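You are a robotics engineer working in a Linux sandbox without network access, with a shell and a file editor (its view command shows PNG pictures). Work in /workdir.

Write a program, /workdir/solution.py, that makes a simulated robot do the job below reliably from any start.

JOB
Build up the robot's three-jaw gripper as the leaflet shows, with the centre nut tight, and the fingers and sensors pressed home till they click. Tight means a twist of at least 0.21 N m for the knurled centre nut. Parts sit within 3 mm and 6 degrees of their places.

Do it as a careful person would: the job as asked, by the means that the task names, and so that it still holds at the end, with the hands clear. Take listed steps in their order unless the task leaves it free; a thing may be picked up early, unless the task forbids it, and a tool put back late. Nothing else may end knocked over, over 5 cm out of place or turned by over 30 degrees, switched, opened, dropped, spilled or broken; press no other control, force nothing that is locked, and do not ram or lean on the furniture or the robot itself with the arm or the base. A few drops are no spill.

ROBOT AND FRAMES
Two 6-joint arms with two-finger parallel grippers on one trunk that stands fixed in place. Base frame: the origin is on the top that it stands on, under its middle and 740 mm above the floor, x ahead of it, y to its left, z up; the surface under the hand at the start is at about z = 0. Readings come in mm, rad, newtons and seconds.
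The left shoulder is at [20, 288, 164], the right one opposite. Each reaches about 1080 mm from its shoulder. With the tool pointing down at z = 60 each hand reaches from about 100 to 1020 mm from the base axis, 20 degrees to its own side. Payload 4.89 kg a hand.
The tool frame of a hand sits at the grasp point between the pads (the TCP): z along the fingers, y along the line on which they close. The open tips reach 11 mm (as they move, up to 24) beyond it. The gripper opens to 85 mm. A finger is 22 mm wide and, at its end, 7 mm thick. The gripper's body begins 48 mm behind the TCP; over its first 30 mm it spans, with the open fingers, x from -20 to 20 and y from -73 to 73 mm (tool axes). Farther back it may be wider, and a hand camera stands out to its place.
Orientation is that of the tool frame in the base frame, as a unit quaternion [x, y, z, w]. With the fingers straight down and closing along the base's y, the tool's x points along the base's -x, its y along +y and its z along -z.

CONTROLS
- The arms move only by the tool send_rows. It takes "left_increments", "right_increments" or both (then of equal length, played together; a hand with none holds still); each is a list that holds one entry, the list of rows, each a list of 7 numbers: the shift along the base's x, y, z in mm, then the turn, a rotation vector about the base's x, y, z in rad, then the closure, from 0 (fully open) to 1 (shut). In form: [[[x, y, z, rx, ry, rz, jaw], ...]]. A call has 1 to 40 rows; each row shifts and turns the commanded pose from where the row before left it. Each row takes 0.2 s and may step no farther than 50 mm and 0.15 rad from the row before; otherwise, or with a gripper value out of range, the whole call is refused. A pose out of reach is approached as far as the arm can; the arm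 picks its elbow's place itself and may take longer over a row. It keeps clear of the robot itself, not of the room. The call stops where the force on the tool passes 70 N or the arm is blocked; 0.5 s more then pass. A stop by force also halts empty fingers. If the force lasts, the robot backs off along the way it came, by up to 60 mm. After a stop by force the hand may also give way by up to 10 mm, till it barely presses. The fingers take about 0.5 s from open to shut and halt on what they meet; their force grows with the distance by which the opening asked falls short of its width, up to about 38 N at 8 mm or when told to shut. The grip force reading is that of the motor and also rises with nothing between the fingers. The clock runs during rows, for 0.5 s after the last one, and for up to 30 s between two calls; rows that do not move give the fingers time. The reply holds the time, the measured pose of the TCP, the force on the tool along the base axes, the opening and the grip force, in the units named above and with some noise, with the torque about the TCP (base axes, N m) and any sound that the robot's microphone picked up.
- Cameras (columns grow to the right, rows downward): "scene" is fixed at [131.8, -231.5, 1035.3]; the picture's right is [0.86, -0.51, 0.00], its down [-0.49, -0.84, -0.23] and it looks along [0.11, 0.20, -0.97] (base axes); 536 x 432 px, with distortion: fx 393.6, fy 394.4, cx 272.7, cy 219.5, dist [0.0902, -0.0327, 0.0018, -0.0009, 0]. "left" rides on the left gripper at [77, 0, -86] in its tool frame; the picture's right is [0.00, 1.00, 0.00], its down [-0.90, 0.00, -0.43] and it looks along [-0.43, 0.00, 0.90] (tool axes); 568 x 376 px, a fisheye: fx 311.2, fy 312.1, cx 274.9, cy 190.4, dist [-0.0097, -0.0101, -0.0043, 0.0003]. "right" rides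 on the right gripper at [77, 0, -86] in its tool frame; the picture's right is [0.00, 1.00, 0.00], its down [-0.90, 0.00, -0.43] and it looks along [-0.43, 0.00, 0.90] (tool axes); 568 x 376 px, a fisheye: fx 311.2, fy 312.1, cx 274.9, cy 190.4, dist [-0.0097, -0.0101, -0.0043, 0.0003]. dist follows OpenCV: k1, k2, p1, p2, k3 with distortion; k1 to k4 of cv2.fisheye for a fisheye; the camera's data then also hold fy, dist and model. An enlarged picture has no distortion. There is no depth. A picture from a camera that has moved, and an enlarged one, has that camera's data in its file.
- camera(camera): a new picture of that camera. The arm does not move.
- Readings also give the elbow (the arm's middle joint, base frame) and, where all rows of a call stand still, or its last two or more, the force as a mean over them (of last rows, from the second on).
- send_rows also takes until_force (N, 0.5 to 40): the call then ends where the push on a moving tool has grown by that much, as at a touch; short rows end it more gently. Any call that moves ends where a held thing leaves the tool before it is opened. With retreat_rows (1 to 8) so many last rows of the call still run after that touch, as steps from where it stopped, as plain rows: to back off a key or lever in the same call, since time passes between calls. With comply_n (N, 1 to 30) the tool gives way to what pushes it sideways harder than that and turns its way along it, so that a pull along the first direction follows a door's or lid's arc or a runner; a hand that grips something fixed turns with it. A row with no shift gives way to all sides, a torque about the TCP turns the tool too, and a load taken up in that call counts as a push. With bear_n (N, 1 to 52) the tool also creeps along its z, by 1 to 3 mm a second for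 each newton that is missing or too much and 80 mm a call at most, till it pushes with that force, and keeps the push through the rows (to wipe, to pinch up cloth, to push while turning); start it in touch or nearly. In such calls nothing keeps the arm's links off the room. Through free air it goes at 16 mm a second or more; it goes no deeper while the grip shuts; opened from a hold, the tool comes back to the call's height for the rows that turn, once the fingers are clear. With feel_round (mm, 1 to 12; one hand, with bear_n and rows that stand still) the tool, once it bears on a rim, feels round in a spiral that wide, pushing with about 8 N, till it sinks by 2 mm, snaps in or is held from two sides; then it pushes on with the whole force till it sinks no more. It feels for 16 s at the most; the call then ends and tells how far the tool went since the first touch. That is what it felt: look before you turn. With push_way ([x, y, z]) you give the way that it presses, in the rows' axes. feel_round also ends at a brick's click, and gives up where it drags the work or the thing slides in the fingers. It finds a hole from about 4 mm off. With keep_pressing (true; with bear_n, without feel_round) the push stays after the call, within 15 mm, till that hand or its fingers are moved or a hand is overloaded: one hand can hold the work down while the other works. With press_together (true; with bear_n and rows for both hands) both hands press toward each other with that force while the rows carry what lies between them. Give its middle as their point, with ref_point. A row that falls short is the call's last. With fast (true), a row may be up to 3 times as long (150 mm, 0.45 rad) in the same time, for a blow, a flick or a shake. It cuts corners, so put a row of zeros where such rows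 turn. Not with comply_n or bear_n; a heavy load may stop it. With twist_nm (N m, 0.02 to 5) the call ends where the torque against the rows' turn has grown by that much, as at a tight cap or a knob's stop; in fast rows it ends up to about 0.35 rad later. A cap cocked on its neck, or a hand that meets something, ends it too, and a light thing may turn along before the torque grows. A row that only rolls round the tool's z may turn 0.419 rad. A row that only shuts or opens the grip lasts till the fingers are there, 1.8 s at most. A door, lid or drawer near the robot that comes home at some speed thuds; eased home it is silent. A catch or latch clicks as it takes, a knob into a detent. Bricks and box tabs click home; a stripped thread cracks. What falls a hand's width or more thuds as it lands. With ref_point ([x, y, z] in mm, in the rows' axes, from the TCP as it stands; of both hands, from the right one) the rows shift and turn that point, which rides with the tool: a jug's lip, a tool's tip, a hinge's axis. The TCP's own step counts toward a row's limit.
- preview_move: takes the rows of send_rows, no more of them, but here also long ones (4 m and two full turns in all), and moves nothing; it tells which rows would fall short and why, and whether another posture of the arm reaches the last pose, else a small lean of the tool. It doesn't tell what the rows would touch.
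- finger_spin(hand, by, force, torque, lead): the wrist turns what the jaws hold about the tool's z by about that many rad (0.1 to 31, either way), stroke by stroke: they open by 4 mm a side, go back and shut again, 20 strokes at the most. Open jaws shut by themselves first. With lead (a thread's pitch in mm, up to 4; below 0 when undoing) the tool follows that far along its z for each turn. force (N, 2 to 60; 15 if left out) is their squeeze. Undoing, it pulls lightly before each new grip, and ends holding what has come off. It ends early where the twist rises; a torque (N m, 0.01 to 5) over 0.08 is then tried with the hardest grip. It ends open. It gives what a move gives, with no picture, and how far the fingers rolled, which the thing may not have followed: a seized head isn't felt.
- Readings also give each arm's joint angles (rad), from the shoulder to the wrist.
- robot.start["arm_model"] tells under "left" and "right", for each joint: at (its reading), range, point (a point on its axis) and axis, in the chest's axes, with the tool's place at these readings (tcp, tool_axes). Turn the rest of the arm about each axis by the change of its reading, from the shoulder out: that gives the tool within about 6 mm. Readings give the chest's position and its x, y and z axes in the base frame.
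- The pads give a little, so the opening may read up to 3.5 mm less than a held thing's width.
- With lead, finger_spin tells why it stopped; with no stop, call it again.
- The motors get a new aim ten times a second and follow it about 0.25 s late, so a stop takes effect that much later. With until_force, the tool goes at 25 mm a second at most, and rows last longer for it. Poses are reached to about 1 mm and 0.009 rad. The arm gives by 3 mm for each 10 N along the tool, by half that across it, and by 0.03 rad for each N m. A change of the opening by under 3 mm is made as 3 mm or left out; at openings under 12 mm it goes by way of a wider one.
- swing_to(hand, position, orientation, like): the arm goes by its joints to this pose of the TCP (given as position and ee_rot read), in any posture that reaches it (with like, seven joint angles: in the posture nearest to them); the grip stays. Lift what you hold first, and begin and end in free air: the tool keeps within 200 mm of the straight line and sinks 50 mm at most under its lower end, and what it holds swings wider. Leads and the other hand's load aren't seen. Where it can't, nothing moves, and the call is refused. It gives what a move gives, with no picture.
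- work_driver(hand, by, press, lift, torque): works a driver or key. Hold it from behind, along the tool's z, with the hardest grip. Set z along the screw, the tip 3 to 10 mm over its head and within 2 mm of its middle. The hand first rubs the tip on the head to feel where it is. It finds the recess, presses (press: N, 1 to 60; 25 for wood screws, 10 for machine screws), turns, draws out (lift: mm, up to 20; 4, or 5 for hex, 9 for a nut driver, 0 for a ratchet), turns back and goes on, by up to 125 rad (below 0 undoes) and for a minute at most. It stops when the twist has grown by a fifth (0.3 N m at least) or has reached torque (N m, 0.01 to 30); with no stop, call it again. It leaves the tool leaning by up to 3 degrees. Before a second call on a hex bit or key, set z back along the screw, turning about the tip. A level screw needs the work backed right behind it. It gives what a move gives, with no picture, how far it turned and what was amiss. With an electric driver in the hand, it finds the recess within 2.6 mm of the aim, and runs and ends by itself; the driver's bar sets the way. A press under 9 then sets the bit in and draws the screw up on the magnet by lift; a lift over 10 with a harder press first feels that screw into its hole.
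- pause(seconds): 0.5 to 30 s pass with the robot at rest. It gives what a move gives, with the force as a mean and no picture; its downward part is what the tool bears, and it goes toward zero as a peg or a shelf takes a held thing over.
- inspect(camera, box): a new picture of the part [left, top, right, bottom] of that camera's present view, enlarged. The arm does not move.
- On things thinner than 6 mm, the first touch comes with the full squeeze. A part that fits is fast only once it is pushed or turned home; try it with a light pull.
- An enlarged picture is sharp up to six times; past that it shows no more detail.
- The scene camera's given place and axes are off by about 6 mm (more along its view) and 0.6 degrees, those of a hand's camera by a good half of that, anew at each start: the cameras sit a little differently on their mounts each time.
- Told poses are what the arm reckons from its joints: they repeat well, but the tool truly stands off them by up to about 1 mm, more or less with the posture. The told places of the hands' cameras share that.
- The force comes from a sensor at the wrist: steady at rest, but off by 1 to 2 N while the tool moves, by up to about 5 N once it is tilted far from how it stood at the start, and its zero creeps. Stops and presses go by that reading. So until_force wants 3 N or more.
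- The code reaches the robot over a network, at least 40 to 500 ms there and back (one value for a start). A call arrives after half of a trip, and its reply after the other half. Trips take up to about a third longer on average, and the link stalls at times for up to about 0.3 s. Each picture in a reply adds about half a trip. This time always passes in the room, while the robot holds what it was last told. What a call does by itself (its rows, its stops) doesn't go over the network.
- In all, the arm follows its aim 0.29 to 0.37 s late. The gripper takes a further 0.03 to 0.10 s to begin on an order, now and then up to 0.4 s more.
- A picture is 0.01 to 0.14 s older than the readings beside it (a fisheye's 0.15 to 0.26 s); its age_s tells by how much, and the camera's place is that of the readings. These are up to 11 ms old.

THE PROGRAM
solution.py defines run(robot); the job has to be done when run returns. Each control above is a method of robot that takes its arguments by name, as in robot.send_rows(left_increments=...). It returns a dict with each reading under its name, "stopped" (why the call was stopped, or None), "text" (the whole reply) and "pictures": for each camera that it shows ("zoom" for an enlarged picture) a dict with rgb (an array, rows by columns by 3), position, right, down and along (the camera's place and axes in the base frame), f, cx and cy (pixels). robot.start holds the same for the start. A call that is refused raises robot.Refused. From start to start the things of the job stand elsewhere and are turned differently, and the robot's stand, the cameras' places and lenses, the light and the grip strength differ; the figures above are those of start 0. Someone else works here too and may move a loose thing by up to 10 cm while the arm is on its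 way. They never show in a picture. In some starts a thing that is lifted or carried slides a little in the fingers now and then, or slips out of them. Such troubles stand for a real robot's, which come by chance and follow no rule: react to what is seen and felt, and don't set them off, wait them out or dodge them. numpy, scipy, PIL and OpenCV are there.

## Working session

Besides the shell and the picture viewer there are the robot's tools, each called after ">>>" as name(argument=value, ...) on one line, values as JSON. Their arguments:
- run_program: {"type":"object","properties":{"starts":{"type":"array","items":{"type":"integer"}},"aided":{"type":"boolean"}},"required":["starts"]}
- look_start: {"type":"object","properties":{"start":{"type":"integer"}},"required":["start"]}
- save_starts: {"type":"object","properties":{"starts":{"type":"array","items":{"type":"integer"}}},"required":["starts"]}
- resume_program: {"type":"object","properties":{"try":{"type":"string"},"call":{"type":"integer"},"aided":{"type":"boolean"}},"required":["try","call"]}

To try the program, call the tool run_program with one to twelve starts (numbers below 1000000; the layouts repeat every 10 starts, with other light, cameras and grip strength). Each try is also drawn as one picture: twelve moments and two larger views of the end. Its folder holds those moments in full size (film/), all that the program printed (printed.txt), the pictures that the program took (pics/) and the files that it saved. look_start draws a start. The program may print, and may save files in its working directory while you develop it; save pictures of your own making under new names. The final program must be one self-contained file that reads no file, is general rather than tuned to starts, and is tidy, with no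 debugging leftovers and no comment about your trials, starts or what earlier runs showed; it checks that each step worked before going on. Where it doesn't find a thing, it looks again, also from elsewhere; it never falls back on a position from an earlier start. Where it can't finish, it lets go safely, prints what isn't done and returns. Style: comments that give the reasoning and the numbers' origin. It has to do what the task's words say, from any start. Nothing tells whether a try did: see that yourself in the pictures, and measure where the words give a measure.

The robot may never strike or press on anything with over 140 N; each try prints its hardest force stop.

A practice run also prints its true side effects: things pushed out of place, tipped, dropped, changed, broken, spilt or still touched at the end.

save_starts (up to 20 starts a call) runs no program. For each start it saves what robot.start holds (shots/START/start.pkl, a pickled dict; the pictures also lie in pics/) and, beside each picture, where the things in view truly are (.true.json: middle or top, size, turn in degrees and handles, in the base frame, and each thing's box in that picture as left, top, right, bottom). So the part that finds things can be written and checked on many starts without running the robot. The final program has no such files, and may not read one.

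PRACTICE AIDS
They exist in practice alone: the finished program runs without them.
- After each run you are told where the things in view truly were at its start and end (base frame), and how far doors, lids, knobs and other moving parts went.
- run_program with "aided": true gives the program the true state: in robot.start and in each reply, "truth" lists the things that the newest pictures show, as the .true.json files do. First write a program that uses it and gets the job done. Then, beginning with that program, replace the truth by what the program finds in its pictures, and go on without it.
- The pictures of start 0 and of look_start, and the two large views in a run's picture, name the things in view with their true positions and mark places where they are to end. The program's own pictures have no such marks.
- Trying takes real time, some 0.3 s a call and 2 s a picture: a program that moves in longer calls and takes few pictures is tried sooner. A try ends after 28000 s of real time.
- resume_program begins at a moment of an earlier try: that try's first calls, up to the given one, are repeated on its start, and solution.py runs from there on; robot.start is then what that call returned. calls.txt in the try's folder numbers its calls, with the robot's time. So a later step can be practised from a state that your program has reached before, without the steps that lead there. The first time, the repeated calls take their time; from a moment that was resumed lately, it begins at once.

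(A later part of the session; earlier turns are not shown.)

View /workdir/v/m.png

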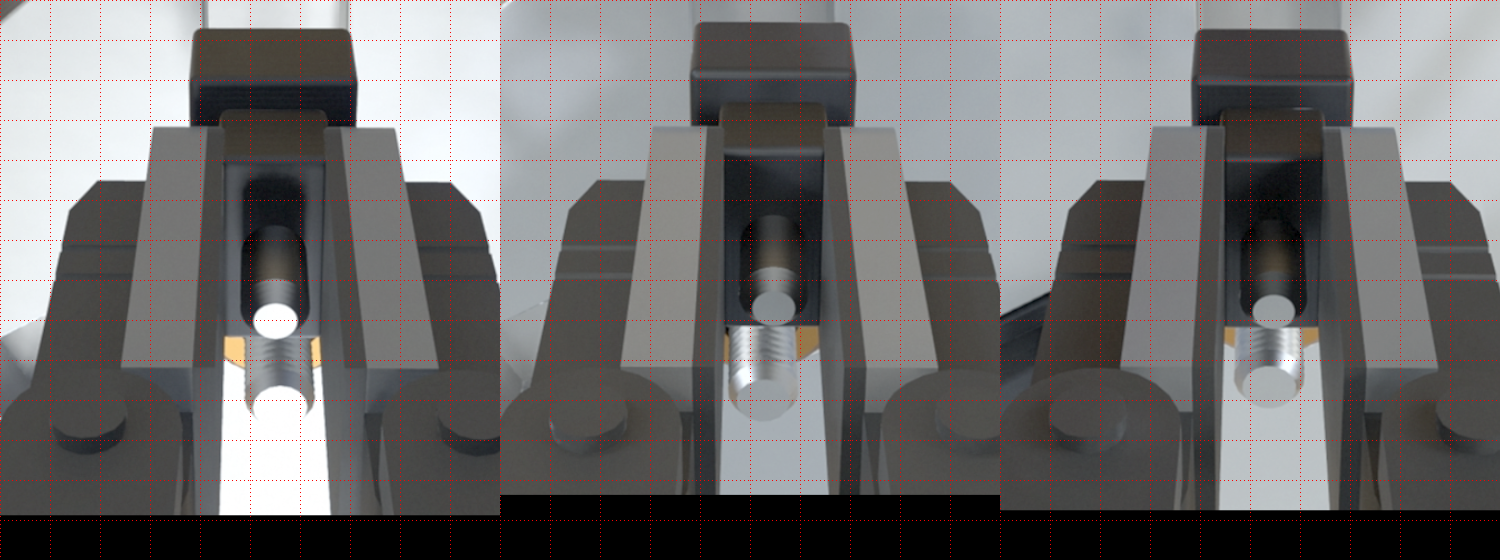

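```bash
cd /workdir && cat mk.sh && wc -l src/*.py dev/hooks.py && cat src/10_geometry.py src/20_parts.py
```

```text
#!/bin/bash
# ./mk.sh            -> final build (DEV lines stripped);  ./mk.sh dev/hooks.py [more] -> dev build
cd /workdir
if [ $# -eq 0 ]; then cat src/*.py | grep -v '#DEV$' > solution.py; else cat src/*.py "$@" > solution.py; fi
python3 -m py_compile solution.py
  180 src/10_geometry.py
  152 src/20_parts.py
  217 src/30_vision.py
  161 src/40_arm.py
  103 src/50_bench.py
  422 src/60_job.py
   43 dev/hooks.py
 1278 total
from dataclasses import dataclass
from functools import lru_cache
from itertools import islice, product

import cv2
import numpy as np
from scipy.optimize import least_squares
from scipy.spatial.transform import Rotation

inv = np.linalg.inv
norm = np.linalg.norm
rad = np.radians


class Setback(Exception):
    """A step did not work out; it may be tried again."""


# ---------------------------------------------------------------- geometry

def frame(at=(0, 0, 0), turn=(0, 0, 0)):
    """A 4 x 4 pose from a position and a rotation vector."""
    pose = np.eye(4)
    pose[:3, :3] = cv2.Rodrigues(np.array(turn, float))[0]
    pose[:3, 3] = at
    return pose


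def upright(at=(0, 0, 0), yaw=0.0):
    return frame(at, (0, 0, yaw))


def apply(pose, points):
    return np.asarray(points, float) @ pose[:3, :3].T + pose[:3, 3]


def raised(pose, by):
    return frame((0, 0, by)) @ pose


def rotvec(pose):
    return Rotation.from_matrix(pose[:3, :3]).as_rotvec()


def yaw_of(pose):
    return np.arctan2(pose[1, 0] - pose[0, 1], pose[0, 0] + pose[1, 1])


def tilt_of(pose):
    return np.arccos(np.clip(pose[2, 2], -1, 1))


def wrapped(angle, period=2 * np.pi):
    return (angle + period / 2) % period - period / 2


def polar(radius, angle, z=0.0):
    return np.array([radius * np.cos(angle), radius * np.sin(angle), z])


def around(count):
    """So many angles, evenly over a full turn."""
    return np.arange(count) * 2 * np.pi / count


class Shape:
    """A thing as cones and boxes, which hide and obstruct, and the edges seen on it."""

    def __init__(self, pitch):
        self.pitch = pitch              # mm between the points along an edge
        self.cones, self.boxes = [], []
        self.points, self.ways = np.zeros((0, 3)), np.zeros((0, 3))
        self.bevels = np.zeros((0, 2, 3))   # of a rounded edge: its radius times its faces' normals

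    def _add(self, points, ways, bevel=0.0):
        self.points = np.vstack([self.points, points])
        self.ways = np.vstack([self.ways, ways])
        self.bevels = np.vstack([self.bevels, np.broadcast_to(bevel, (len(points), 2, 3))])
        return self

    def _line(self, start, end):
        span = np.subtract(end, start, dtype=float)
        count = max(1, round(norm(span) / self.pitch))
        return (start + np.outer((np.arange(count) + 0.5) / count, span),
                np.tile(span / norm(span), (count, 1)))

    def path(self, corners):
        for start, end in zip(corners[:-1], corners[1:]):
            self._add(*self._line(start, end))
        return self

    def arc(self, radius, z, at=(0, 0), start=0.0, end=2 * np.pi):
        count = max(1, round(radius * (end - start) / self.pitch))
        a = start + (np.arange(count) + 0.5) / count * (end - start)
        return self._add(np.c_[at[0] + radius * np.cos(a), at[1] + radius * np.sin(a), 0 * a + z],
                         np.c_[-np.sin(a), np.cos(a), 0 * a])

    def turned(self, profile, at=(0, 0), rims=True):
        """A solid of revolution from (radius, z) pairs, bottom first."""
        for radius, z in profile if rims else ():
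            self.arc(radius, z, at)
        for (r0, z0), (r1, z1) in zip(profile[:-1], profile[1:]):
            if z1 > z0:
                self.cones.append((at[0], at[1], r0, z0, r1, z1))
        return self

    def block(self, low, high, rims=True, bevel=0.0):
        low, high = np.minimum(low, high), np.maximum(low, high)
        self.boxes.append((low, high))
        for axis, signs in product(range(3) if rims else (), product((-1, 1), repeat=2)):
            along, faces = np.eye(3)[axis], np.delete(np.eye(3), axis, 0) * np.c_[list(signs)]
            ends = [(low + high + (faces.sum(0) + end * along) * (high - low)) / 2 for end in (-1, 1)]
            self._add(*self._line(*ends), bevel * faces)
        return self

    def edges(self, eye):
        """Points and directions of the edges and outlines that show from the eye."""
        # A rounded edge shows in its middle if both its faces do, else where the eye grazes it.
        facing = np.einsum("nij,nj->ni", self.bevels, eye - self.points)
        mix = np.where((facing > 0).all(1, keepdims=True), 1, np.abs(facing[:, ::-1]) + 1e-9)
        inset = np.einsum("ni,nij->nj", mix / norm(mix, axis=1, keepdims=True) - 1, self.bevels)
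        points, ways = [self.points], [self.ways]
        for x, y, r0, z0, r1, z1 in self.cones:
            # A cone's outline is where its normal is square to the line of sight.
            reach = r0 + (r1 - r0) / (z1 - z0) * (eye[2] - z0)
            off_axis = np.hypot(eye[0] - x, eye[1] - y)
            if abs(reach) < off_axis:
                for side in (-1, 1):
                    a = np.arctan2(eye[1] - y, eye[0] - x) + side * np.arccos(reach / off_axis)
                    line = self._line(polar(r0, a, z0) + (x, y, 0), polar(r1, a, z1) + (x, y, 0))
                    points.append(line[0])
                    ways.append(line[1])
        points, ways = np.vstack(points), np.vstack(ways)
        seen = ~self.hides(points, eye)
        points[:len(inset)] += inset
        return points[seen], ways[seen]

    def hides(self, points, eye, skin=0.08):
        """Which points lie behind the solids, each shrunk by skin, as seen from the eye."""
        ray = eye - points
        ray[np.abs(ray) < 1e-9] = 1e-9
        hidden = np.zeros(len(points), bool)
        for low, high in self.boxes:
            a, b = (low + skin - points) / ray, (high - skin - points) / ray
            hidden |= np.minimum(a, b).max(1).clip(0) < np.maximum(a, b).min(1).clip(None, 1)
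        for x, y, r0, z0, r1, z1 in self.cones:
            a, b = (np.array([[z0 + skin], [z1 - skin]]) - points[:, 2]) / ray[:, 2]
            enter, leave = np.minimum(a, b).clip(0), np.maximum(a, b).clip(None, 1)
            slope = (r1 - r0) / (z1 - z0)
            u, v = points[:, 0] - x, points[:, 1] - y
            r, dr = r0 - skin + slope * (points[:, 2] - z0), slope * ray[:, 2]
            # Along the ray, distance from the axis squared less radius squared is a parabola.
            square = ray[:, 0] ** 2 + ray[:, 1] ** 2 - dr ** 2
            linear = u * ray[:, 0] + v * ray[:, 1] - r * dr
            t = np.array([enter, leave, np.clip(-linear / square.clip(1e-9), enter, leave)])
            inside = (square * t * t + 2 * linear * t + u * u + v * v - r * r).min(0) < 0
            hidden |= (enter < leave) & inside
        return hidden

    def skin(self, pitch):
        """Points on the solids' surfaces, about pitch mm apart."""
        points = []
        for low, high in self.boxes:
            lines = [np.linspace(a, b, 2 + int((b - a) / pitch)) for a, b in zip(low, high)]
            grid = np.stack(np.meshgrid(*lines), -1).reshape(-1, 3)
            points += list(grid[((grid == low) | (grid == high)).any(1)])
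        for x, y, r0, z0, r1, z1 in self.cones:
            for radius, z in np.linspace((r0, z0), (r1, z1), 2 + int((z1 - z0) / pitch)):
                points += [polar(radius, a, z) + (x, y, 0) for a in around(24)]
        return np.array(points)

    def gap(self, points):
        """The least distance from the points to the solids; below 0 inside one."""
        outside = [np.maximum(low - points, points - high) for low, high in self.boxes]
        for x, y, r0, z0, r1, z1 in self.cones:
            outside.append(np.c_[np.hypot(points[:, 0] - x, points[:, 1] - y) - max(r0, r1),
                                 np.maximum(z0 - points[:, 2], points[:, 2] - z1)])
        return min((norm(d.clip(0), axis=1) + d.max(1).clip(None, 0)).min() for d in outside)


# ---------------------------------------------------------------- the parts
# All sizes are in mm, measured by fitting these shapes to enlarged pictures from several
# sides (good to about 0.1 mm). A part's origin is the middle of its underside; the
# body's is the middle of its top face, with x along the slot between the two lugs.

BODY_TOP = 68.0         # above the bench
PLATE_TOP = 10.0
SLOT_DEPTH = 12.0
STUD_TOP, COVER_TOP, JAW_TOP = 27.0, 18.3, 9.0
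JAW_RADIUS = 30.7       # the middle of the cover's windows
LUG_RADIUS, LUG_TOP = 57.5, -14.0
SLOTS = rad([0, 120, -120])
LUGS = rad([60, -60])


def body_shape():
    shape = Shape(1.3).arc(47.5, 0).turned([(47.5, -58), (47.5, 0)], rims=False)
    shape.turned([(5, 0), (5, 9.7), (4, 9.7), (4, 25.8), (2.9, STUD_TOP)], rims=False)
    shape.arc(2.9, STUD_TOP)
    # The plate's edges are rounded, so they show a little inside and below its corners.
    shape.block((-61, -74, -BODY_TOP), (61, 74, -58.7), rims=False)
    shape.path([(61.4 * x, 74.3 * y, -58.6) for x, y in [(1, 1), (1, -1), (-1, -1), (-1, 1), (1, 1)]])
    # Bolt heads, label and air fittings: in the way, and not to be taken for loose parts.
    for side in (-1, 1):
        for x in (-50, 50):
            shape.block((x - 7, side * 55, -58), (x + 7, side * 69, -54), rims=False)
        shape.block((-57, side * 12, -40), (-43, side * 25, -28), rims=False)
    shape.block((-60, -31, -58), (-46, 31, -55.5), rims=False)
    for a in SLOTS:
        shape.path(apply(upright(yaw=a), [(14.2, -8.6, 0), (44.75, -8.6, 0), (44.75, 8.6, 0), (14.2, 8.6, 0)]))
        shape.arc(16.6, 0, start=a + rad(33), end=a + rad(87))
    for a in LUGS:
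        at = polar(LUG_RADIUS, a)
        shape.arc(4.3, LUG_TOP, at).arc(8.8, LUG_TOP, at, a - rad(80), a + rad(80))
        shape.turned([(8.8, -36), (8.8, LUG_TOP)], at, rims=False)
    return shape


def cover_shape():
    shape = Shape(1.2).turned([(47.45, 0), (47.45, 6.1), (16.9, 6.1), (16.9, 17.4), (16, COVER_TOP)])
    for a in SLOTS:
        window = [(19.7, -5.8), (41.7, -5.8), (41.7, 5.8), (19.7, 5.8), (19.7, -5.8)]
        shape.path(apply(upright(yaw=a), [(x, y, 6.1) for x, y in window]))
    return shape.arc(5.2, COVER_TOP)


@dataclass(eq=False)
class Kind:
    """A sort of part: how it looks, how it is held and how it goes into its place."""

    name: str
    shape: Shape
    colour: str
    areas: tuple            # least and most mm2 that show in that colour
    folds: int = 0          # it looks the same after 1/folds of a turn; 0 if it is round
    widths: tuple = ()      # between the pads, along its y and, if it can be held so too, its x
    tips: float = 0.0       # height of the fingertips on it: as deep a hold as its place allows
    aside: float = 0.0      # the pads stand this far off its axis, to clear what is beside its place
    waist: float = 8.5      # height of the fingertips on it when it is taken up lying
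    enter: float = 0.0      # height above its seat at which it first meets the assembly
    clicks: bool = False    # it is a push fit
    stands: float = 0.0     # height of its underside where it is kept
    topples: bool = True    # it can come to lie on its side
    flips: bool = False     # it can come to stand on its head

    def __post_init__(self):
        self.skin = self.shape.skin(5)
        self.heart = np.array([0, 0, self.skin[:, 2].mean()])
        self.radius = norm(self.skin[:, :2], axis=1).max()

    def extent(self, way):
        return (self.skin @ way).max()

    def rests(self):
        """The poses in which it can rest on a level face, the upright one first."""
        turns = [frame(turn=(0, np.pi, 0))] if self.flips else []
        if self.topples:
            turns += [frame(turn=(0, -np.pi / 2, 0)) @ upright(yaw=side * np.pi / 2)
                      for side in range(len(self.widths))]
        return [upright((0, 0, self.stands))] + [raised(turn, self.extent(-turn[2, :3])) for turn in turns]


BODY = body_shape()
BLOCK = Kind("sensor block", Shape(1.0).block((-42, -20, 0), (42, 20, 24)),
             "grey", (1800, 6500), folds=2, topples=False)
RING = Kind("wedge ring",
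            Shape(0.8).turned([(16, 0), (16, 1)], rims=False).arc(5.4, 0).arc(5.4, 22.5)
            .turned([(15.95, 1), (15.95, 10.3), (14.8, 11.5), (10, 11.5), (10, 21.3), (8.8, 22.5)]),
            "bronze", (300, 1400), widths=(20,), tips=12.5, enter=STUD_TOP + SLOT_DEPTH, flips=True)
JAW = Kind("base jaw",
           Shape(0.7).block((-12.9, -7.9, 0), (12.9, 7.9, 11)).block((-9.65, -4.8, 11), (9.65, 4.8, 20.9))
           .turned([(3, 20.9), (3, 29.1), (1.8, 31)]),
           "black", (150, 1100), folds=2, widths=(10, 19.5), tips=13, enter=SLOT_DEPTH)
COVER = Kind("slotted cover", cover_shape(),
             "orange", (2500, 9500), folds=3, widths=(34,), tips=9, aside=3, enter=STUD_TOP, topples=False)
NUT = Kind("centre nut",
           Shape(0.8).turned([(9, 0), (9, 4.6), (13.8, 4.6), (13.8, 17), (13, 18)], rims=False)
           .arc(9, 0).arc(4.3, 0).arc(13, 18).arc(4.3, 18),
           "grey", (110, 1100), widths=(28,), tips=5.5, enter=STUD_TOP - COVER_TOP, flips=True)
FINGER = Kind("gripper finger",
              Shape(0.8).turned([(7.5, 0), (7.5, 11), (7.5, 23.5), (5, 26.5), (5, 41.2), (3.5, 43.5)]),
              "grey", (110, 1100), widths=(15,), tips=6, enter=10, clicks=True)
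SENSOR = Kind("jaw sensor",
              Shape(0.8).turned([(3, 0), (4, 1.5), (4, 18), (7, 18), (7, 44), (5.5, 46),
                                 (3.9, 46), (3.9, 52.4), (3.3, 53)]),
              "yellow", (50, 650), widths=(14,), tips=25, aside=3.5, waist=22, enter=18, clicks=True, stands=6)

# The leaflet's steps: what goes where on the body.
STEPS = ([(RING, upright((0, 0, -SLOT_DEPTH)))]
         + [(JAW, upright(polar(JAW_RADIUS, a, -SLOT_DEPTH), a)) for a in SLOTS]
         + [(COVER, upright()), (NUT, upright((0, 0, COVER_TOP)))]
         + [(FINGER, upright(polar(JAW_RADIUS, a, JAW_TOP), a)) for a in SLOTS]
         + [(SENSOR, upright(polar(LUG_RADIUS, a, LUG_TOP - SENSOR.enter), a)) for a in LUGS])


@dataclass(eq=False)
class Part:
    """A thing in the room. Until its shape has been fitted it is only a patch of colour."""

    kind: Kind
    pose: np.ndarray
    sure: bool = False

    @property
    def heart(self):
        return apply(self.pose, self.kind.heart)


def tip_reach(opening):
    """How far the fingertips stand beyond the TCP: the arc of their 57 mm links that
    gives the stated 11 mm when open and 24 mm when shut."""
    return np.sqrt(57.15 ** 2 - (opening / 2 - 5.8) ** 2) - 32.9


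def hand_shape(opening):
    """The robot's own hand in the tool frame, from its stated sizes: pads, their brackets,
    links, palm, camera and wrist."""
    shape, tip, inner = Shape(1.0), tip_reach(opening), opening / 2
    for side in (-1, 1):
        shape.block((-11, side * inner, tip - 38), (11, side * (inner + 7), tip), rims=False)
        shape.block((-8, side * inner, tip - 38), (8, side * (inner + 16), tip - 7), rims=False)
        shape.block((-19, side * inner, -48), (19, side * (inner + 38), tip - 38), rims=False)
    shape.block((-20, -60, -78), (20, 60, -48), rims=False)
    shape.block((0, -25, -135), (100, 25, -100), rims=False)
    return shape.turned([(45, -170), (45, -90)], rims=False)


@lru_cache(None)
def hand_points(opening):
    """Points all over the hand, with the camera's front, which hides nothing from its own lens."""
    return hand_shape(opening).block((55, -25, -100), (100, 25, -70), rims=False).skin(5.5)
```

```bash
cd /workdir && cat src/30_vision.py src/40_arm.py
```

```text
# ---------------------------------------------------------------- seeing

class View:
    """An enlarged (so undistorted) picture, and the pose of the camera that took it."""

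    def __init__(self, picture, mount):
        told = np.eye(4)
        axes = np.c_[picture["right"], picture["down"], picture["along"]]
        told[:3, :3], told[:3, 3] = Rotation.from_matrix(axes).as_matrix(), picture["position"]
        self.pose = told @ mount
        self.eye = self.pose[:3, 3]
        self.f, self.middle = picture["f"], np.array([picture["cx"], picture["cy"]])
        self.picture, self.rgb = picture, picture["rgb"]
        self.size = np.array(self.rgb.shape[1::-1])
        # The square root gives edges on black parts about the weight of those on bright ones.
        self.image = cv2.GaussianBlur(np.sqrt(self.rgb.astype(np.float32) + 4) * 20, (0, 0), 0.9)
        # Most of a picture is plain surface, so its median slope measures the grain.
        self.grain = max(0.4, np.median(norm(self.image[:, 2:] - self.image[:, :-2], axis=2)) / 2)
        self._maps = {}

    def project(self, points):
        local = apply(inv(self.pose), points)
        return local[..., :2] / local[..., 2:] * self.f + self.middle

    def on_plane(self, pixel, point, normal=(0, 0, 1)):
        """Where the line of sight of a pixel meets a plane."""
        ray = self.pose[:3, :3] @ np.r_[(pixel - self.middle) / self.f, 1]
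        return self.eye + ray * np.dot(point - self.eye, normal) / np.dot(ray, normal)

    def scale(self, point):
        """Pixels to the mm at a point."""
        return self.f / apply(inv(self.pose), point)[2]

    def outline(self, shape, pose, others):
        """The shape's edge points that show, with their pixels and normals in the picture."""
        points, ways = shape.edges(apply(inv(pose), self.eye))
        world = apply(pose, points)
        pixels = self.project(world)
        along = self.project(apply(pose, points + 0.1 * ways)) - pixels
        normals = along[:, ::-1] * (1, -1) / norm(along, axis=1, keepdims=True).clip(1e-9)
        seen = ((pixels > 4) & (pixels < self.size - 5)).all(1)
        for other, at in others:
            seen &= ~other.hides(apply(inv(at), world), apply(inv(at), self.eye), skin=-0.1)
        return points[seen], pixels[seen], normals[seen]

    def nearest_edges(self, pixels, normals, reach):
        """How far along each normal an edge lies, in pixels, and how sure it is (0 to 1)."""
        steps = np.arange(-np.ceil(reach) - 2, np.ceil(reach) + 3)
        along = normals[:, ::-1] * (-1, 1)
        profile = 0
        for aside in (-3, -1, 1, 3):
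            grid = ((pixels + aside * along)[:, None] + steps[:, None] * normals[:, None]).astype(np.float32)
            profile = profile + cv2.remap(self.image, grid, None, cv2.INTER_LINEAR,
                                          borderMode=cv2.BORDER_REPLICATE) / 4
        slope = norm(profile[:, 2:] - profile[:, :-2], axis=2) / 2 / self.grain
        before, here, after, steps = slope[:, :-2], slope[:, 1:-1], slope[:, 2:], steps[2:-2]
        merit = ((here >= before) & (here > after)) * here / (here + 6) * np.exp(-0.7 * (steps / reach) ** 2)
        best = np.arange(len(pixels)), merit.argmax(1)
        before, here, after = before[best], here[best], after[best]
        between = np.clip(0.5 * (before - after) / (before - 2 * here + after).clip(None, -1e-6), -0.5, 0.5)
        return steps[best[1]] + between, (merit[best] > 0) * here ** 4 / (here ** 4 + 1.8 ** 4)

    def edge_maps(self, shrink):
        """For eight directions, how much of an edge there is across them, in a smaller picture."""
        if shrink not in self._maps:
            small = cv2.resize(self.image, None, fx=1 / shrink, fy=1 / shrink, interpolation=cv2.INTER_AREA)
            dx, dy = (cv2.Sobel(small, cv2.CV_32F, *order, scale=1 / 8) for order in ((1, 0), (0, 1)))
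            slopes = np.array([norm(dx * np.cos(a) + dy * np.sin(a), axis=2)
                               for a in np.arange(8) * np.pi / 8], np.float32)
            across = (slopes - np.roll(slopes, 4, axis=0)).clip(0)
            across /= across + 3 + 2 * self.grain
            # Taking off the local mean keeps print and other busy patches from matching everything.
            self._maps[shrink] = np.array([cv2.GaussianBlur(m, (0, 0), 0.8) - 0.7 * cv2.blur(m, (15, 15))
                                           for m in across])
        return self._maps[shrink]


def fit(views, shape, posed, sigma, others=(), reaches=(0.8, 0.5, 0.3, 0.2, 0.2), start=()):
    """Adjusts x so that the shape at posed(x, i) lies on the edges of each view i.

    Robust Gauss-Newton steps, looking for edges within the reaches (mm) one after another;
    sigma is how far each x is expected to be from 0. It begins at 0, or as near as it can
    to the start poses. Returns x and the share of the edge points that found their edge."""
    sigma = np.array(sigma, float)
    x, share = np.zeros(len(sigma)), 0.0
    if len(start):
        x = least_squares(lambda x: np.concatenate(
            [x / sigma] + [apply(posed(x, i) - pose, shape.points[::40]).ravel() for i, pose in enumerate(start)]),
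            x, x_scale=sigma).x
    for reach in reaches:
        slopes, misses, sure, widths = [], [], [], []
        for i, view in enumerate(views):
            pose = posed(x, i)
            points, pixels, normals = view.outline(shape, pose, others)
            if len(points) < 12:
                return x, 0.0
            width = max(reach * view.scale(pose[:3, 3]), 1.5 + 2 * reach)
            miss, weight = view.nearest_edges(pixels, normals, width)
            moved = [view.project(apply(posed(x + step, i), points)) for step in 1e-5 * np.eye(len(x))]
            slopes.append(((moved - pixels) * normals).sum(2).T / 1e-5)
            misses.append(miss)
            sure.append(weight)
            widths.append(np.full(len(miss), width))
        slopes, misses, sure, widths = map(np.concatenate, (slopes, misses, sure, widths))
        step = np.zeros(len(x))
        for _ in range(6):
            # Neighbouring points err alike, so each counts as if it were good to 2 pixels only.
            weight = sure / (1 + ((misses - slopes @ step) / (0.4 * widths)) ** 2) ** 2 / 2 ** 2
            step = np.linalg.solve(slopes.T @ (slopes * weight[:, None]) + np.diag(sigma ** -2),
                                   slopes.T @ (weight * misses) - x / sigma ** 2)
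        x = x + step
        share = np.mean(sure * (np.abs(misses - slopes @ step) < 0.6 * widths))
    return x, share


def refine(view, shape, pose, sigma, others=(), axes=None, **options):
    """Fits a pose near the given one. sigma: shifts along and turns about the axes (else the base's)."""
    pivot = frame(apply(pose, shape.points.mean(0) * (0, 0, 1)))
    if axes is not None:
        pivot[:3, :3] = axes[:3, :3]
    rest = inv(pivot) @ pose

    def posed(x, _=0):
        return pivot @ frame(x[:3], x[3:]) @ rest

    x, share = fit([view], shape, posed, sigma, others, **options)
    return posed(x), share


def search(view, shape, guesses, span, others=(), normal=(0, 0, 1), keep=3):
    """Slides each guessed pose by up to span mm in a plane; returns the few that match best."""
    heart = shape.points.mean(0)
    scale = view.scale(apply(guesses[0], heart))
    shrink = max(1, round(0.45 * scale))        # matching is done at about 0.45 mm a pixel
    room = int(span * scale / shrink) + 1
    maps = np.pad(view.edge_maps(shrink), ((0, 0), (room, room + 2), (room, room + 2)))
    windows = np.lib.stride_tricks.sliding_window_view(maps, (2 * room + 1,) * 2, axis=(1, 2))
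    found = []
    for pose in guesses:
        _, pixels, normals = view.outline(shape, pose, others)
        if len(pixels) < 30:
            continue
        thinned = slice(None, None, 1 + len(pixels) // 250)
        column, row = np.round((pixels[thinned] + 0.5) / shrink - 0.5).astype(int).T
        way = np.round(np.arctan2(normals[thinned, 1], normals[thinned, 0]) * 8 / np.pi).astype(int) % 8
        match = windows[way, row, column].sum(0) / (len(way) + 15)
        shift = (np.array(np.unravel_index(match.argmax(), match.shape)[::-1]) - room) * shrink
        middle = apply(pose, heart)
        moved = view.on_plane(view.project(middle) + shift, middle, normal)
        found.append((match.max(), frame(moved - middle) @ pose))
    return [pose for _, pose in sorted(found, key=lambda entry: -entry[0])[:keep]]


def locate(view, shape, guesses, span, sigma, others=(), axes=None, normal=(0, 0, 1)):
    """Search, then fit. Returns the best pose and its share of edges found."""
    fits = [refine(view, shape, pose, sigma, others, axes, reaches=(1.5, 1.0, 0.6, 0.3, 0.2, 0.2))
            for pose in search(view, shape, guesses, span, others, normal)]
    return max(fits, key=lambda entry: entry[1], default=(guesses[0], 0.0))


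def colour_masks(view):
    """Which pixels have which colour. Ratios to the bench's wood cancel the light and the
    camera's colour cast; each limit lies about midway between the colours that it parts."""
    log = np.log(cv2.GaussianBlur(view.rgb.astype(np.float32), (0, 0), 1.0) + 8)
    wood = np.abs(log[..., 0] - log[..., 2] - 0.5) < 0.3
    if wood.mean() < 0.02:
        raise Setback("the bench does not show in the picture")
    red, green, blue = np.moveaxis(log - np.median(log[wood], axis=0), 2, 0)
    warmth, redness = red - blue, red - green
    grey, vivid = (warmth < -0.2) & (warmth > -0.8), warmth > 0.35
    return {"grey": grey, "black": grey & (green < -0.7), "blue": warmth < -0.8,
            "yellow": vivid & (redness < 0.1), "orange": vivid & (redness > 0.45),
            "bronze": vivid & (redness > 0.1) & (redness < 0.45)}


def patches(view, mask, areas, z):
    """The mask's patches whose area at height z is in that range, as (middle pixel, rim on that plane)."""
    level = np.array([0, 0, z])
    # Fringes and lines under about 3 mm wide are no things.
    fringe = 1 + 2 * max(1, int(1.5 * view.scale(view.on_plane(view.size / 2, level))))
    mask = cv2.morphologyEx(mask.astype(np.uint8), cv2.MORPH_OPEN,
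                            cv2.getStructuringElement(cv2.MORPH_ELLIPSE, (fringe, fringe)))
    contours, family = cv2.findContours(mask, cv2.RETR_CCOMP, cv2.CHAIN_APPROX_NONE)
    for i, contour in enumerate(contours):
        rim = np.array([view.on_plane(pixel, level)[:2] for pixel in contour[:, 0]], np.float32)
        if family[0, i, 3] < 0 and areas[0] < cv2.contourArea(rim) < areas[1]:
            yield contour[:, 0].mean(0), rim


SURE = 0.55     # a right fit finds 0.65 (black jaws) to 0.95 of its edges, a wrong one under 0.5


def identify(view, kinds, pixel, floors, others):
    """Which of the kinds shows around a pixel, and how it rests on one of the floors (heights)."""
    best, best_share = None, -1.0
    choices = [(order, kind, raised(rest, floor)) for kind in kinds
               for order, rest in enumerate(kind.rests()) for floor in floors]
    for order, kind, rest in sorted(choices, key=lambda choice: choice[0]):
        if order and best_share > 0.8:
            break
        if abs(rest[2, 2]) < 0.5:
            yaws = around(45)
        else:
            yaws = around(90 // kind.folds) / kind.folds if kind.folds else [0.0]
        heart = apply(rest, kind.heart)
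        guesses = [upright(view.on_plane(pixel, heart), yaw) @ frame(-heart) @ rest for yaw in yaws]
        pose, share = locate(view, kind.shape, guesses, 8 + kind.radius / 4, resting(rest), others)
        log('      id', kind.name, order, ps(pose), round(share, 2))  #DEV
        if share > best_share:
            best, best_share = Part(kind, pose, share > SURE), share
    return best


def resting(pose):
    """Expected errors (x, y, z in mm, turns in rad) of a part that stands flat, or else lies."""
    return (3, 3, 0.4, 0.002, 0.002, 0.1) if abs(pose[2, 2]) > 0.999 else (3, 3, 0.6, 0.04, 0.04, 0.1)

# ---------------------------------------------------------------- the arms

DOWN = frame(turn=(0, np.pi, 0))        # fingers straight down, closing along y
WRIST = (0, 0, -142)                    # in the tool frame, from arm_model


def tool(at, yaw=0.0, lean=0.0):
    """A tool pose. The camera looks along the yaw; a lean below 0 brings it lower."""
    return upright(at, yaw) @ frame(turn=(0, lean, 0)) @ DOWN


def at_height(pose, z):
    return raised(pose, z - pose[2, 3])


class Link:
    """The robot, its newest readings and what it has heard."""

    def __init__(self, robot):
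        self.robot, self.now = robot, robot.start
        self.heard = ""

    def call(self, control, **arguments):
        try:
            reply = getattr(self.robot, control)(**arguments)
        except self.robot.Refused as refusal:
            raise Setback(f"{control} was refused: {refusal}") from refusal
        if "left_position" in reply:
            self.now = reply
        self.heard += "".join(line for line in reply["text"].splitlines() if "heard" in line)
        return reply


class Arm:
    def __init__(self, link, side):
        self.link, self.side = link, side
        self.sign = 1 if side == "left" else -1
        start = link.robot.start
        self.foot = np.array(start["arm_model"][side]["point"][0][:2])
        self.lens = start["pictures"][side]
        self.camera = inv(self.pose) @ View(self.lens, np.eye(4)).pose     # as told, in the tool frame
        self.mount = np.eye(4)          # how the camera truly sits on that place
        self.body = None                # the body's pose as this arm reckons it
        self.closure = 0.0

    def reading(self, name):
        return np.array(self.link.now[f"{self.side}_{name}"], float)

    @property
    def pose(self):
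        return frame(self.reading("position"), Rotation.from_quat(self.reading("ee_rot")).as_rotvec())

    @property
    def opening(self):
        return float(self.reading("opening"))

    def hand(self):
        return hand_shape(self.opening + 2.5), self.pose

    def heading(self, pose):
        """The way the arm points for this pose: its wrist is 127 mm beside the arm's plane."""
        x, y = apply(pose, WRIST)[:2] - self.foot
        return np.arctan2(y, x) + self.sign * np.arcsin(min(1, 127 / np.hypot(x, y)))

    def roll(self, pose):
        """The last joint's angle at this pose; it can go to 175 degrees either way."""
        return wrapped(yaw_of(pose @ DOWN) - self.heading(pose))

    def rows(self, poses, pace, turn_pace):
        """Rows along straight lines through the poses, turning the way round that the wrist can."""
        rows, last = [], self.pose
        for goal in poses:
            start = last
            yaws = np.array([self.heading(end) + self.roll(end) for end in (start, goal)])
            leans = np.array([rotvec(upright(yaw=-yaw) @ end @ DOWN) for yaw, end in zip(yaws, (start, goal))])
            places = np.array([start[:3, 3], goal[:3, 3]])
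            turn = abs(yaws[1] - yaws[0]) + norm(leans[1] - leans[0])
            count = int(max(norm(places[1] - places[0]) / pace, turn / turn_pace)) + 1
            for k in range(1, count + 1):
                mix = np.array([1 - k / count, k / count])
                pose = upright(mix @ places, mix @ yaws) @ frame(turn=mix @ leans) @ DOWN
                rows.append(np.r_[pose[:3, 3] - last[:3, 3], rotvec(pose @ inv(last)), self.closure].tolist())
                last = pose
        return rows

    def rest(self, count):
        return [[0.0] * 6 + [self.closure]] * count

    def send(self, rows, **options):
        """Plays rows, 40 to a call, until one is stopped."""
        for first in range(0, len(rows), 40):
            reply = self.link.call("send_rows", **{f"{self.side}_increments": [rows[first:first + 40]]}, **options)
            if reply["stopped"]:
                break
        return reply

    def reaches(self, *poses):
        """Whether the arm can go through these poses, by the robot's own preview."""
        if any(abs(self.roll(pose)) > rad(172) for pose in poses):
            return False
        rows = self.rows(poses, 300, 0.7)
        reply = self.link.call("preview_move", **{f"{self.side}_increments": [rows]})
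        return "fall short" not in reply["text"]

    def move(self, *poses, pace=35.0):
        """Goes through free air. Two rows of rest let the arm (0.37 s late) stand still for a picture."""
        for route in (poses, poses[-1:]):
            reply = self.send(self.rows(route, pace, 0.14) + self.rest(2))
            if reply["stopped"]:
                raise Setback(reply["stopped"])
            error = inv(poses[-1]) @ self.pose
            if norm(error[:3, 3]) < 4 and norm(rotvec(error)) < 0.04:
                return
        raise Setback(f"the {self.side} arm fell short")

    def line_up(self, pose):
        """Takes out the sideways miss at the fingertips, as far as the arm's 1 mm steps allow."""
        for _ in range(3):
            miss = (apply(pose, (0, 0, 35)) - apply(self.pose, (0, 0, 35)))[:2]
            if norm(miss) < 0.55:
                break
            self.send([[*miss.tolist(), 0, 0, 0, 0, self.closure]] + self.rest(1))

    def lower(self, depth, pace, force):
        """Goes straight down until it touches. Returns whether it did."""
        return bool(self.send(self.rows([raised(self.pose, -depth)], pace, 0.1), until_force=force)["stopped"])

    def press(self, force, **options):
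        """Bears down, then eases off by the arm's stated give: 0.3 mm for each N, half that across."""
        self.send(self.rest(2 if options else 12), bear_n=force, push_way=[0, 0, -1], **options)
        log('    pressed', ps(self.pose), self.reading("contact_force"))  #DEV
        for _ in range(3):
            load = self.reading("contact_force")
            if norm(load) < 7:
                break
            self.send([[*(load * (0.1, 0.1, 0.27)).tolist(), 0, 0, 0, self.closure]] + self.rest(1))
            log('    eased', ps(self.pose), self.reading("contact_force"))  #DEV

    def aim_opening(self, opening):
        self.closure = float(np.clip(1 - opening / 85, 0, 1))

    def open_to(self, opening):
        self.aim_opening(opening)
        self.send(self.rest(3))

    def look(self, points, margin=8.0):
        """An enlarged picture that holds the points and margin mm around them."""
        local = apply(inv(self.pose @ self.camera @ self.mount), np.atleast_2d(points))
        off_axis = norm(local[:, :2], axis=1, keepdims=True).clip(1e-6)
        angle = np.arctan2(off_axis, local[:, 2:])
        bent = angle * (1 + sum(k * angle ** (2 * i + 2) for i, k in enumerate(self.lens["dist"][:4])))
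        pixels = local[:, :2] / off_axis * bent * self.lens["f"] + (self.lens["cx"], self.lens["cy"])
        size = np.array(self.lens["rgb"].shape[1::-1])
        # A box under a sixth of the picture's width would show no more detail.
        side = np.ptp(pixels, axis=0).max() + 2 * margin * self.lens["f"] / norm(local, axis=1).mean()
        side = int(np.clip(side, size[0] / 6, size[1]))
        corner = np.clip((pixels.min(0) + pixels.max(0) - side) / 2, 0, size - side).astype(int)
        reply = self.link.call("inspect", camera=self.side, box=np.r_[corner, corner + side].tolist())
        return View(reply["pictures"]["zoom"], self.mount)
```

```bash
cd /workdir && cat src/50_bench.py; cat dev/hooks.py; cat dev/mkresume.py; cat dev/lg.sh; cat dev/sub.py; cat dev/data.py
```

```text
# ---------------------------------------------------------------- what is on the bench

class Bench:
    """Where everything is, as last seen."""

    def __init__(self, feet):
        self.feet = feet
        self.body = None        # its pose, as the arm at work reckons it
        self.fitted = []        # (kind, pose on the body)
        self.loose = []
        # The robot's trunk and the feet of its arms, as they show from above.
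        self.furniture = Shape(1.0).block((-120, -55, 0), (90, 55, 200), rims=False)
        for foot in feet:
            self.furniture.turned([(77, 0), (77, 240)], foot, rims=False)

    def things(self, but=None):
        """Shapes and poses of the assembly and the loose parts."""
        return ([(BODY, self.body)] + [(kind.shape, self.body @ at) for kind, at in self.fitted if at is not but]
                + [(part.kind.shape, part.pose) for part in self.loose if part is not but])

    def gap(self, points, but=None):
        near = [(shape, at) for shape, at in self.things(but) if norm(points - at[:3, 3], axis=1).min() < 160]
        return min(shape.gap(apply(inv(at), points)) for shape, at in near + [(self.furniture, np.eye(4))])

    def clearance(self, pose, opening, but=None):
        """How far a hand at this pose stays from the bench and all that is on it."""
        points = apply(pose, hand_points(round(opening)))
        return min(self.gap(points, but), 3 * points[:, 2].min())

    def crowding(self, pose):
        """How near the camera and the wrist come to the robot itself: 0 if they are far."""
        bulk = apply(pose, [(77, 0, -86), WRIST])[:, :2]
        return sum((1 - norm(bulk - post, axis=1) / 220).clip(0).sum() for post in (*self.feet, (0, 0)))

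    def open_at(self, point):
        """Whether a point is on the part of the bench that lies open before the robot."""
        return (0 < point[0] < 560 and abs(point[1]) < 490
                and self.furniture.gap(np.array([[point[0], point[1], 1.0]])) > 8)

    def off_plate(self, point):
        return (np.abs(apply(inv(self.body), point)[:2]) - (61, 74)).max()

    def find_fixtures(self, views):
        """Finds the body roughly, by its blue plate, and fences off the leaflet's stand behind it."""
        masks = [colour_masks(view) for view in views]
        plates = []
        for view, mask in zip(views, masks):
            # The body and its label cut the plate into pieces; closing the mask joins them.
            blue = cv2.morphologyEx(mask["blue"].astype(np.uint8), cv2.MORPH_CLOSE, np.ones((51, 51), np.uint8))
            for _, rim in patches(view, blue, (4000, 25000), PLATE_TOP):
                middle, sides, _ = cv2.minAreaRect(rim)
                if self.open_at(middle) and min(norm(middle - foot) for foot in self.feet) > 200:
                    plates.append((norm(np.sort(sides) - (122, 148)), middle))
        if not plates:
            raise Setback("the gripper's body was not found")
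        self.body = upright((*min(plates)[1], BODY_TOP))
        for view, mask in zip(views, masks):
            for _, rim in patches(view, mask["grey"], (9000, np.inf), 0):
                for post in rim[::25]:
                    if self.body[0, 3] + 130 < post[0] < 580:
                        self.furniture.turned([(15, 0), (15, 130)], post + (10, 0), rims=False)

    def sight(self, view, middle, radius, close):
        """Renews what is known within radius of a point. From close by, shapes are fitted too."""
        self.loose = [part for part in self.loose if norm(part.heart[:2] - middle[:2]) > radius]
        masks, seen = colour_masks(view), []
        assembly = self.things()[:1 + len(self.fitted)]
        for kinds in ([BLOCK], [SENSOR], [COVER], [RING], [JAW], [NUT, FINGER]):
            for pixel, rim in patches(view, masks[kinds[0].colour], kinds[0].areas, PLATE_TOP + 2):
                spot = np.r_[rim.mean(0), PLATE_TOP + 2]
                others = assembly + [(part.kind.shape, part.pose) for part in seen]
                # A patch on a thing that is known already is a piece of that thing.
                if (norm(spot[:2] - middle[:2]) > radius + 15 or not self.open_at(spot)
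                        or any(shape.hides(apply(inv(at), [spot]), apply(inv(at), view.eye), -0.5)[0]
                               for shape, at in (assembly if SENSOR in kinds else others))):
                    continue
                if close:
                    floors = [0.0] * int(self.off_plate(spot) > -8) + [PLATE_TOP] * int(self.off_plate(spot) < 8)
                    seen.append(identify(view, kinds, pixel, floors, others))
                else:
                    # The nut is 28 mm across, a finger 15.
                    kind = kinds[0] if min(cv2.minAreaRect(rim)[1]) > 22 else kinds[-1]
                    heart = view.on_plane(pixel, kind.heart + (0, 0, kind.stands))
                    along = cv2.fitLine(rim, cv2.DIST_L2, 0, 0.01, 0.01)[:2, 0]
                    seen.append(Part(kind, upright(heart - kind.heart, np.arctan2(along[1], along[0]))))
        log('  sight', [(p.kind.name, p.heart.round().tolist(), round(np.degrees(tilt_of(p.pose))), bool(p.sure)) for p in seen])  #DEV
        overlay('sight', view, *[(p.kind.shape, p.pose, []) for p in seen])  #DEV
        self.loose = seen + [old for old in self.loose
                             if not any(new.kind.areas == old.kind.areas and norm(new.heart - old.heart) < 22
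                                        for new in seen)]
        return seen

    def survey(self, views):
        """Renews all that is known. Where views overlap, the nearer one counts."""
        seen = [(norm(part.heart - view.eye), part) for view in views
                for part in self.sight(view, np.zeros(2), np.inf, close=False)]
        self.loose = []
        for _, part in sorted(seen, key=lambda entry: entry[0]):
            if not any(old.kind.areas == part.kind.areas and norm(old.heart - part.heart) < 10 + part.kind.radius
                       for old in self.loose):
                self.loose.append(part)


# ======== dev hooks
import pickle, time, re
np.set_printoptions(precision=2, suppress=True, linewidth=200)
DBG={'n':0,'calls':0,'truth':None,'t0':time.time(),'prev':0}
def log(*a):
    with open('log.txt','a') as f: print(*a,file=f)
_call=Link.call
def _dbg_call(self,control,**a):
    DBG['calls']+=1
    r=_call(self,control,**a)
    if r.get('truth'): DBG['truth']=r['truth']
    if control=='preview_move' and 'fall short' in r['text']:
        m=re.search(r'\(row \d+: ([^;]*)',r['text']); log('      preview:',m.group(1) if m else r['text'][:200])
    if control=='inspect': DBG['pic']=(r['pictures']['zoom'],a)
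    if 'left_position' in r and control not in ('preview_move','inspect','camera'):
        extra=[l for l in r['text'].split('\n') if not l.startswith(('t:','left_','right_','chest','left joints','right joints','head pan'))]
        txt=' | '.join(extra)[:520]
        if extra and not (len(extra)==1 and 'as much as was asked' in txt): log('   #%d t=%.0f %s: %s'%(DBG['calls'],r['t'],control,txt))
    return r
Link.call=_dbg_call
def truth(link,name,scene=False):
    if 'truth' not in link.robot.start: return
    if scene or name=='knurled': link.call('camera',camera='scene' if scene else DBG['job'].arm.side)
    log('  truth',[(t['centre'],t['foot_top_z'],t['yaw'],t['tilt']) for t in DBG['truth'] if name in t['name']])
def snapshot(job):
    DBG['job']=job
    log('=== step',len(job.bench.fitted),'call',DBG['calls'],'t=%.0f real=%.0f'%(job.link.now['t'],time.time()-DBG['t0']))
    b=job.bench
    pickle.dump(dict(call=DBG['calls'],arm=job.arm and job.arm.side,arms={a.side:(a.mount,a.body,a.closure,a.camera) for a in job.arms},body=b.body,cones=b.furniture.cones,
        fitted=[(k.name,p) for k,p in b.fitted],loose=[(p.kind.name,p.pose,p.sure) for p in b.loose]),open('snap%02d.pkl'%len(b.fitted),'wb'))
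def overlay(name,view,*items):
    im=np.ascontiguousarray(view.rgb[:,:,::-1])
    for shape,pose,others in items:
        pts,px,n=view.outline(shape,pose,others)
        if len(px)==0: continue
        w=max(.2*view.scale(pose[:3,3]),1.9)
        d,s=view.nearest_edges(px,n,w)
        for p,ok in zip(px,(abs(d)<.6*w)&(s>.5)):
            cv2.circle(im,(int(round(p[0]*16)),int(round(p[1]*16))),14,(0,255,0) if ok else (0,0,255),-1,cv2.LINE_AA,4)
    cv2.putText(im,'%d %s'%(DBG['calls'],name),(4,22),0,.8,(0,255,255),2)
    cv2.imwrite('o%04d_%s.jpg'%(DBG['calls'],name.replace(' ','_')),im)
def ps(T): return '%s r%s'%(T[:3,3].round(1),np.degrees(rotvec(T)).round(1))
"""usage: mkresume.py RUN STEP -> dev/resume.py with restore(robot); prints call number"""
import sys,pickle,base64,json,numpy as np
run,step=sys.argv[1],int(sys.argv[2])
d=pickle.load(open(f'/workdir/runs/{run}/snap{step:02d}.pkl','rb'))
d['lens']={s:json.load(open(f'/workdir/runs/{sys.argv[3] if len(sys.argv)>3 else run}/pics/000_{s}.json')) for s in ('left','right')}
open('/workdir/dev/resume.py','w').write('''
def restore(robot):
    import base64
    d=pickle.loads(base64.b64decode(%r))
    K={k.name:k for k in (BLOCK,RING,JAW,COVER,NUT,FINGER,SENSOR)}
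    st=robot.start
    st['arm_model']={s:{'point':[[60,y,0]]} for s,y in (('left',420),('right',-420))}
    st['pictures']={s:dict(d['lens'][s],rgb=np.zeros((376,568,3),np.uint8)) for s in ('left','right')}
    job=Job(robot); DBG['job']=job; DBG['calls']=d['call']
    for a in job.arms:
        a.mount,a.body,a.closure,a.camera=d['arms'][a.side]
        if a.side==d['arm']: job.arm=a
    b=job.bench; b.body=d['body']; b.furniture.cones=d['cones']
    b.fitted=[(K[n],p) for n,p in d['fitted']]; b.loose=[Part(K[n],p,s) for n,p,s in d['loose']]
    return job
'''%base64.b64encode(pickle.dumps(d)))
print('call',d['call'])
#!/bin/bash
# compact view of a log
sed -e 's/\[ */[/g; s/  */ /g; s/ \]/]/g; s/-0\. /0 /g; s/-0\.\]/0]/g; s/\. / /g; s/\.\]/]/g; s/\.0\([],)]\)/\1/g' "$1/log.txt" | tr -d "'"
def sub(f,*pairs):
    f='/workdir/'+f
    s=open(f).read()
    for a,b in pairs:
        assert s.count(a)==1,(f,a,s.count(a))
        s=s.replace(a,b)
    open(f,'w').write(s)
def between(f,a,b,new):
    f='/workdir/'+f
    s=open(f).read(); i=s.index(a); j=s.index(b,i+1) if b else len(s)
    open(f,'w').write(s[:i]+new+s[j:])
import sys,os,pickle,json,time,glob,re; sys.path.insert(0,'/workdir');sys.path.insert(0,'/workdir/dev'); os.chdir('/tmp')
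from solution import *
from mont import mont
def views(run):
    d=f'/workdir/runs/{run}'
    calls=[int(l.split()[0]) for l in open(d+'/calls.txt') if 'inspect' in l]
    pics=sorted(glob.glob(d+'/pics/*_zoom.png'),key=lambda f:int(os.path.basename(f).split('_')[0])); assert len(calls)==len(pics),(len(calls),len(pics))
    out={}
    for c,p in zip(calls,pics):
        j=json.load(open(p[:-3]+'json')); j['rgb']=cv2.imread(p)[:,:,::-1]; out[c]=j
    return out
CAM=np.eye(4); CAM[:3,:3]=Rotation.from_matrix(np.c_[[0,1,0],[-.9026,0,-.4305],[-.4305,0,.9026]]).as_matrix(); CAM[:3,3]=(77,0,-86)
```

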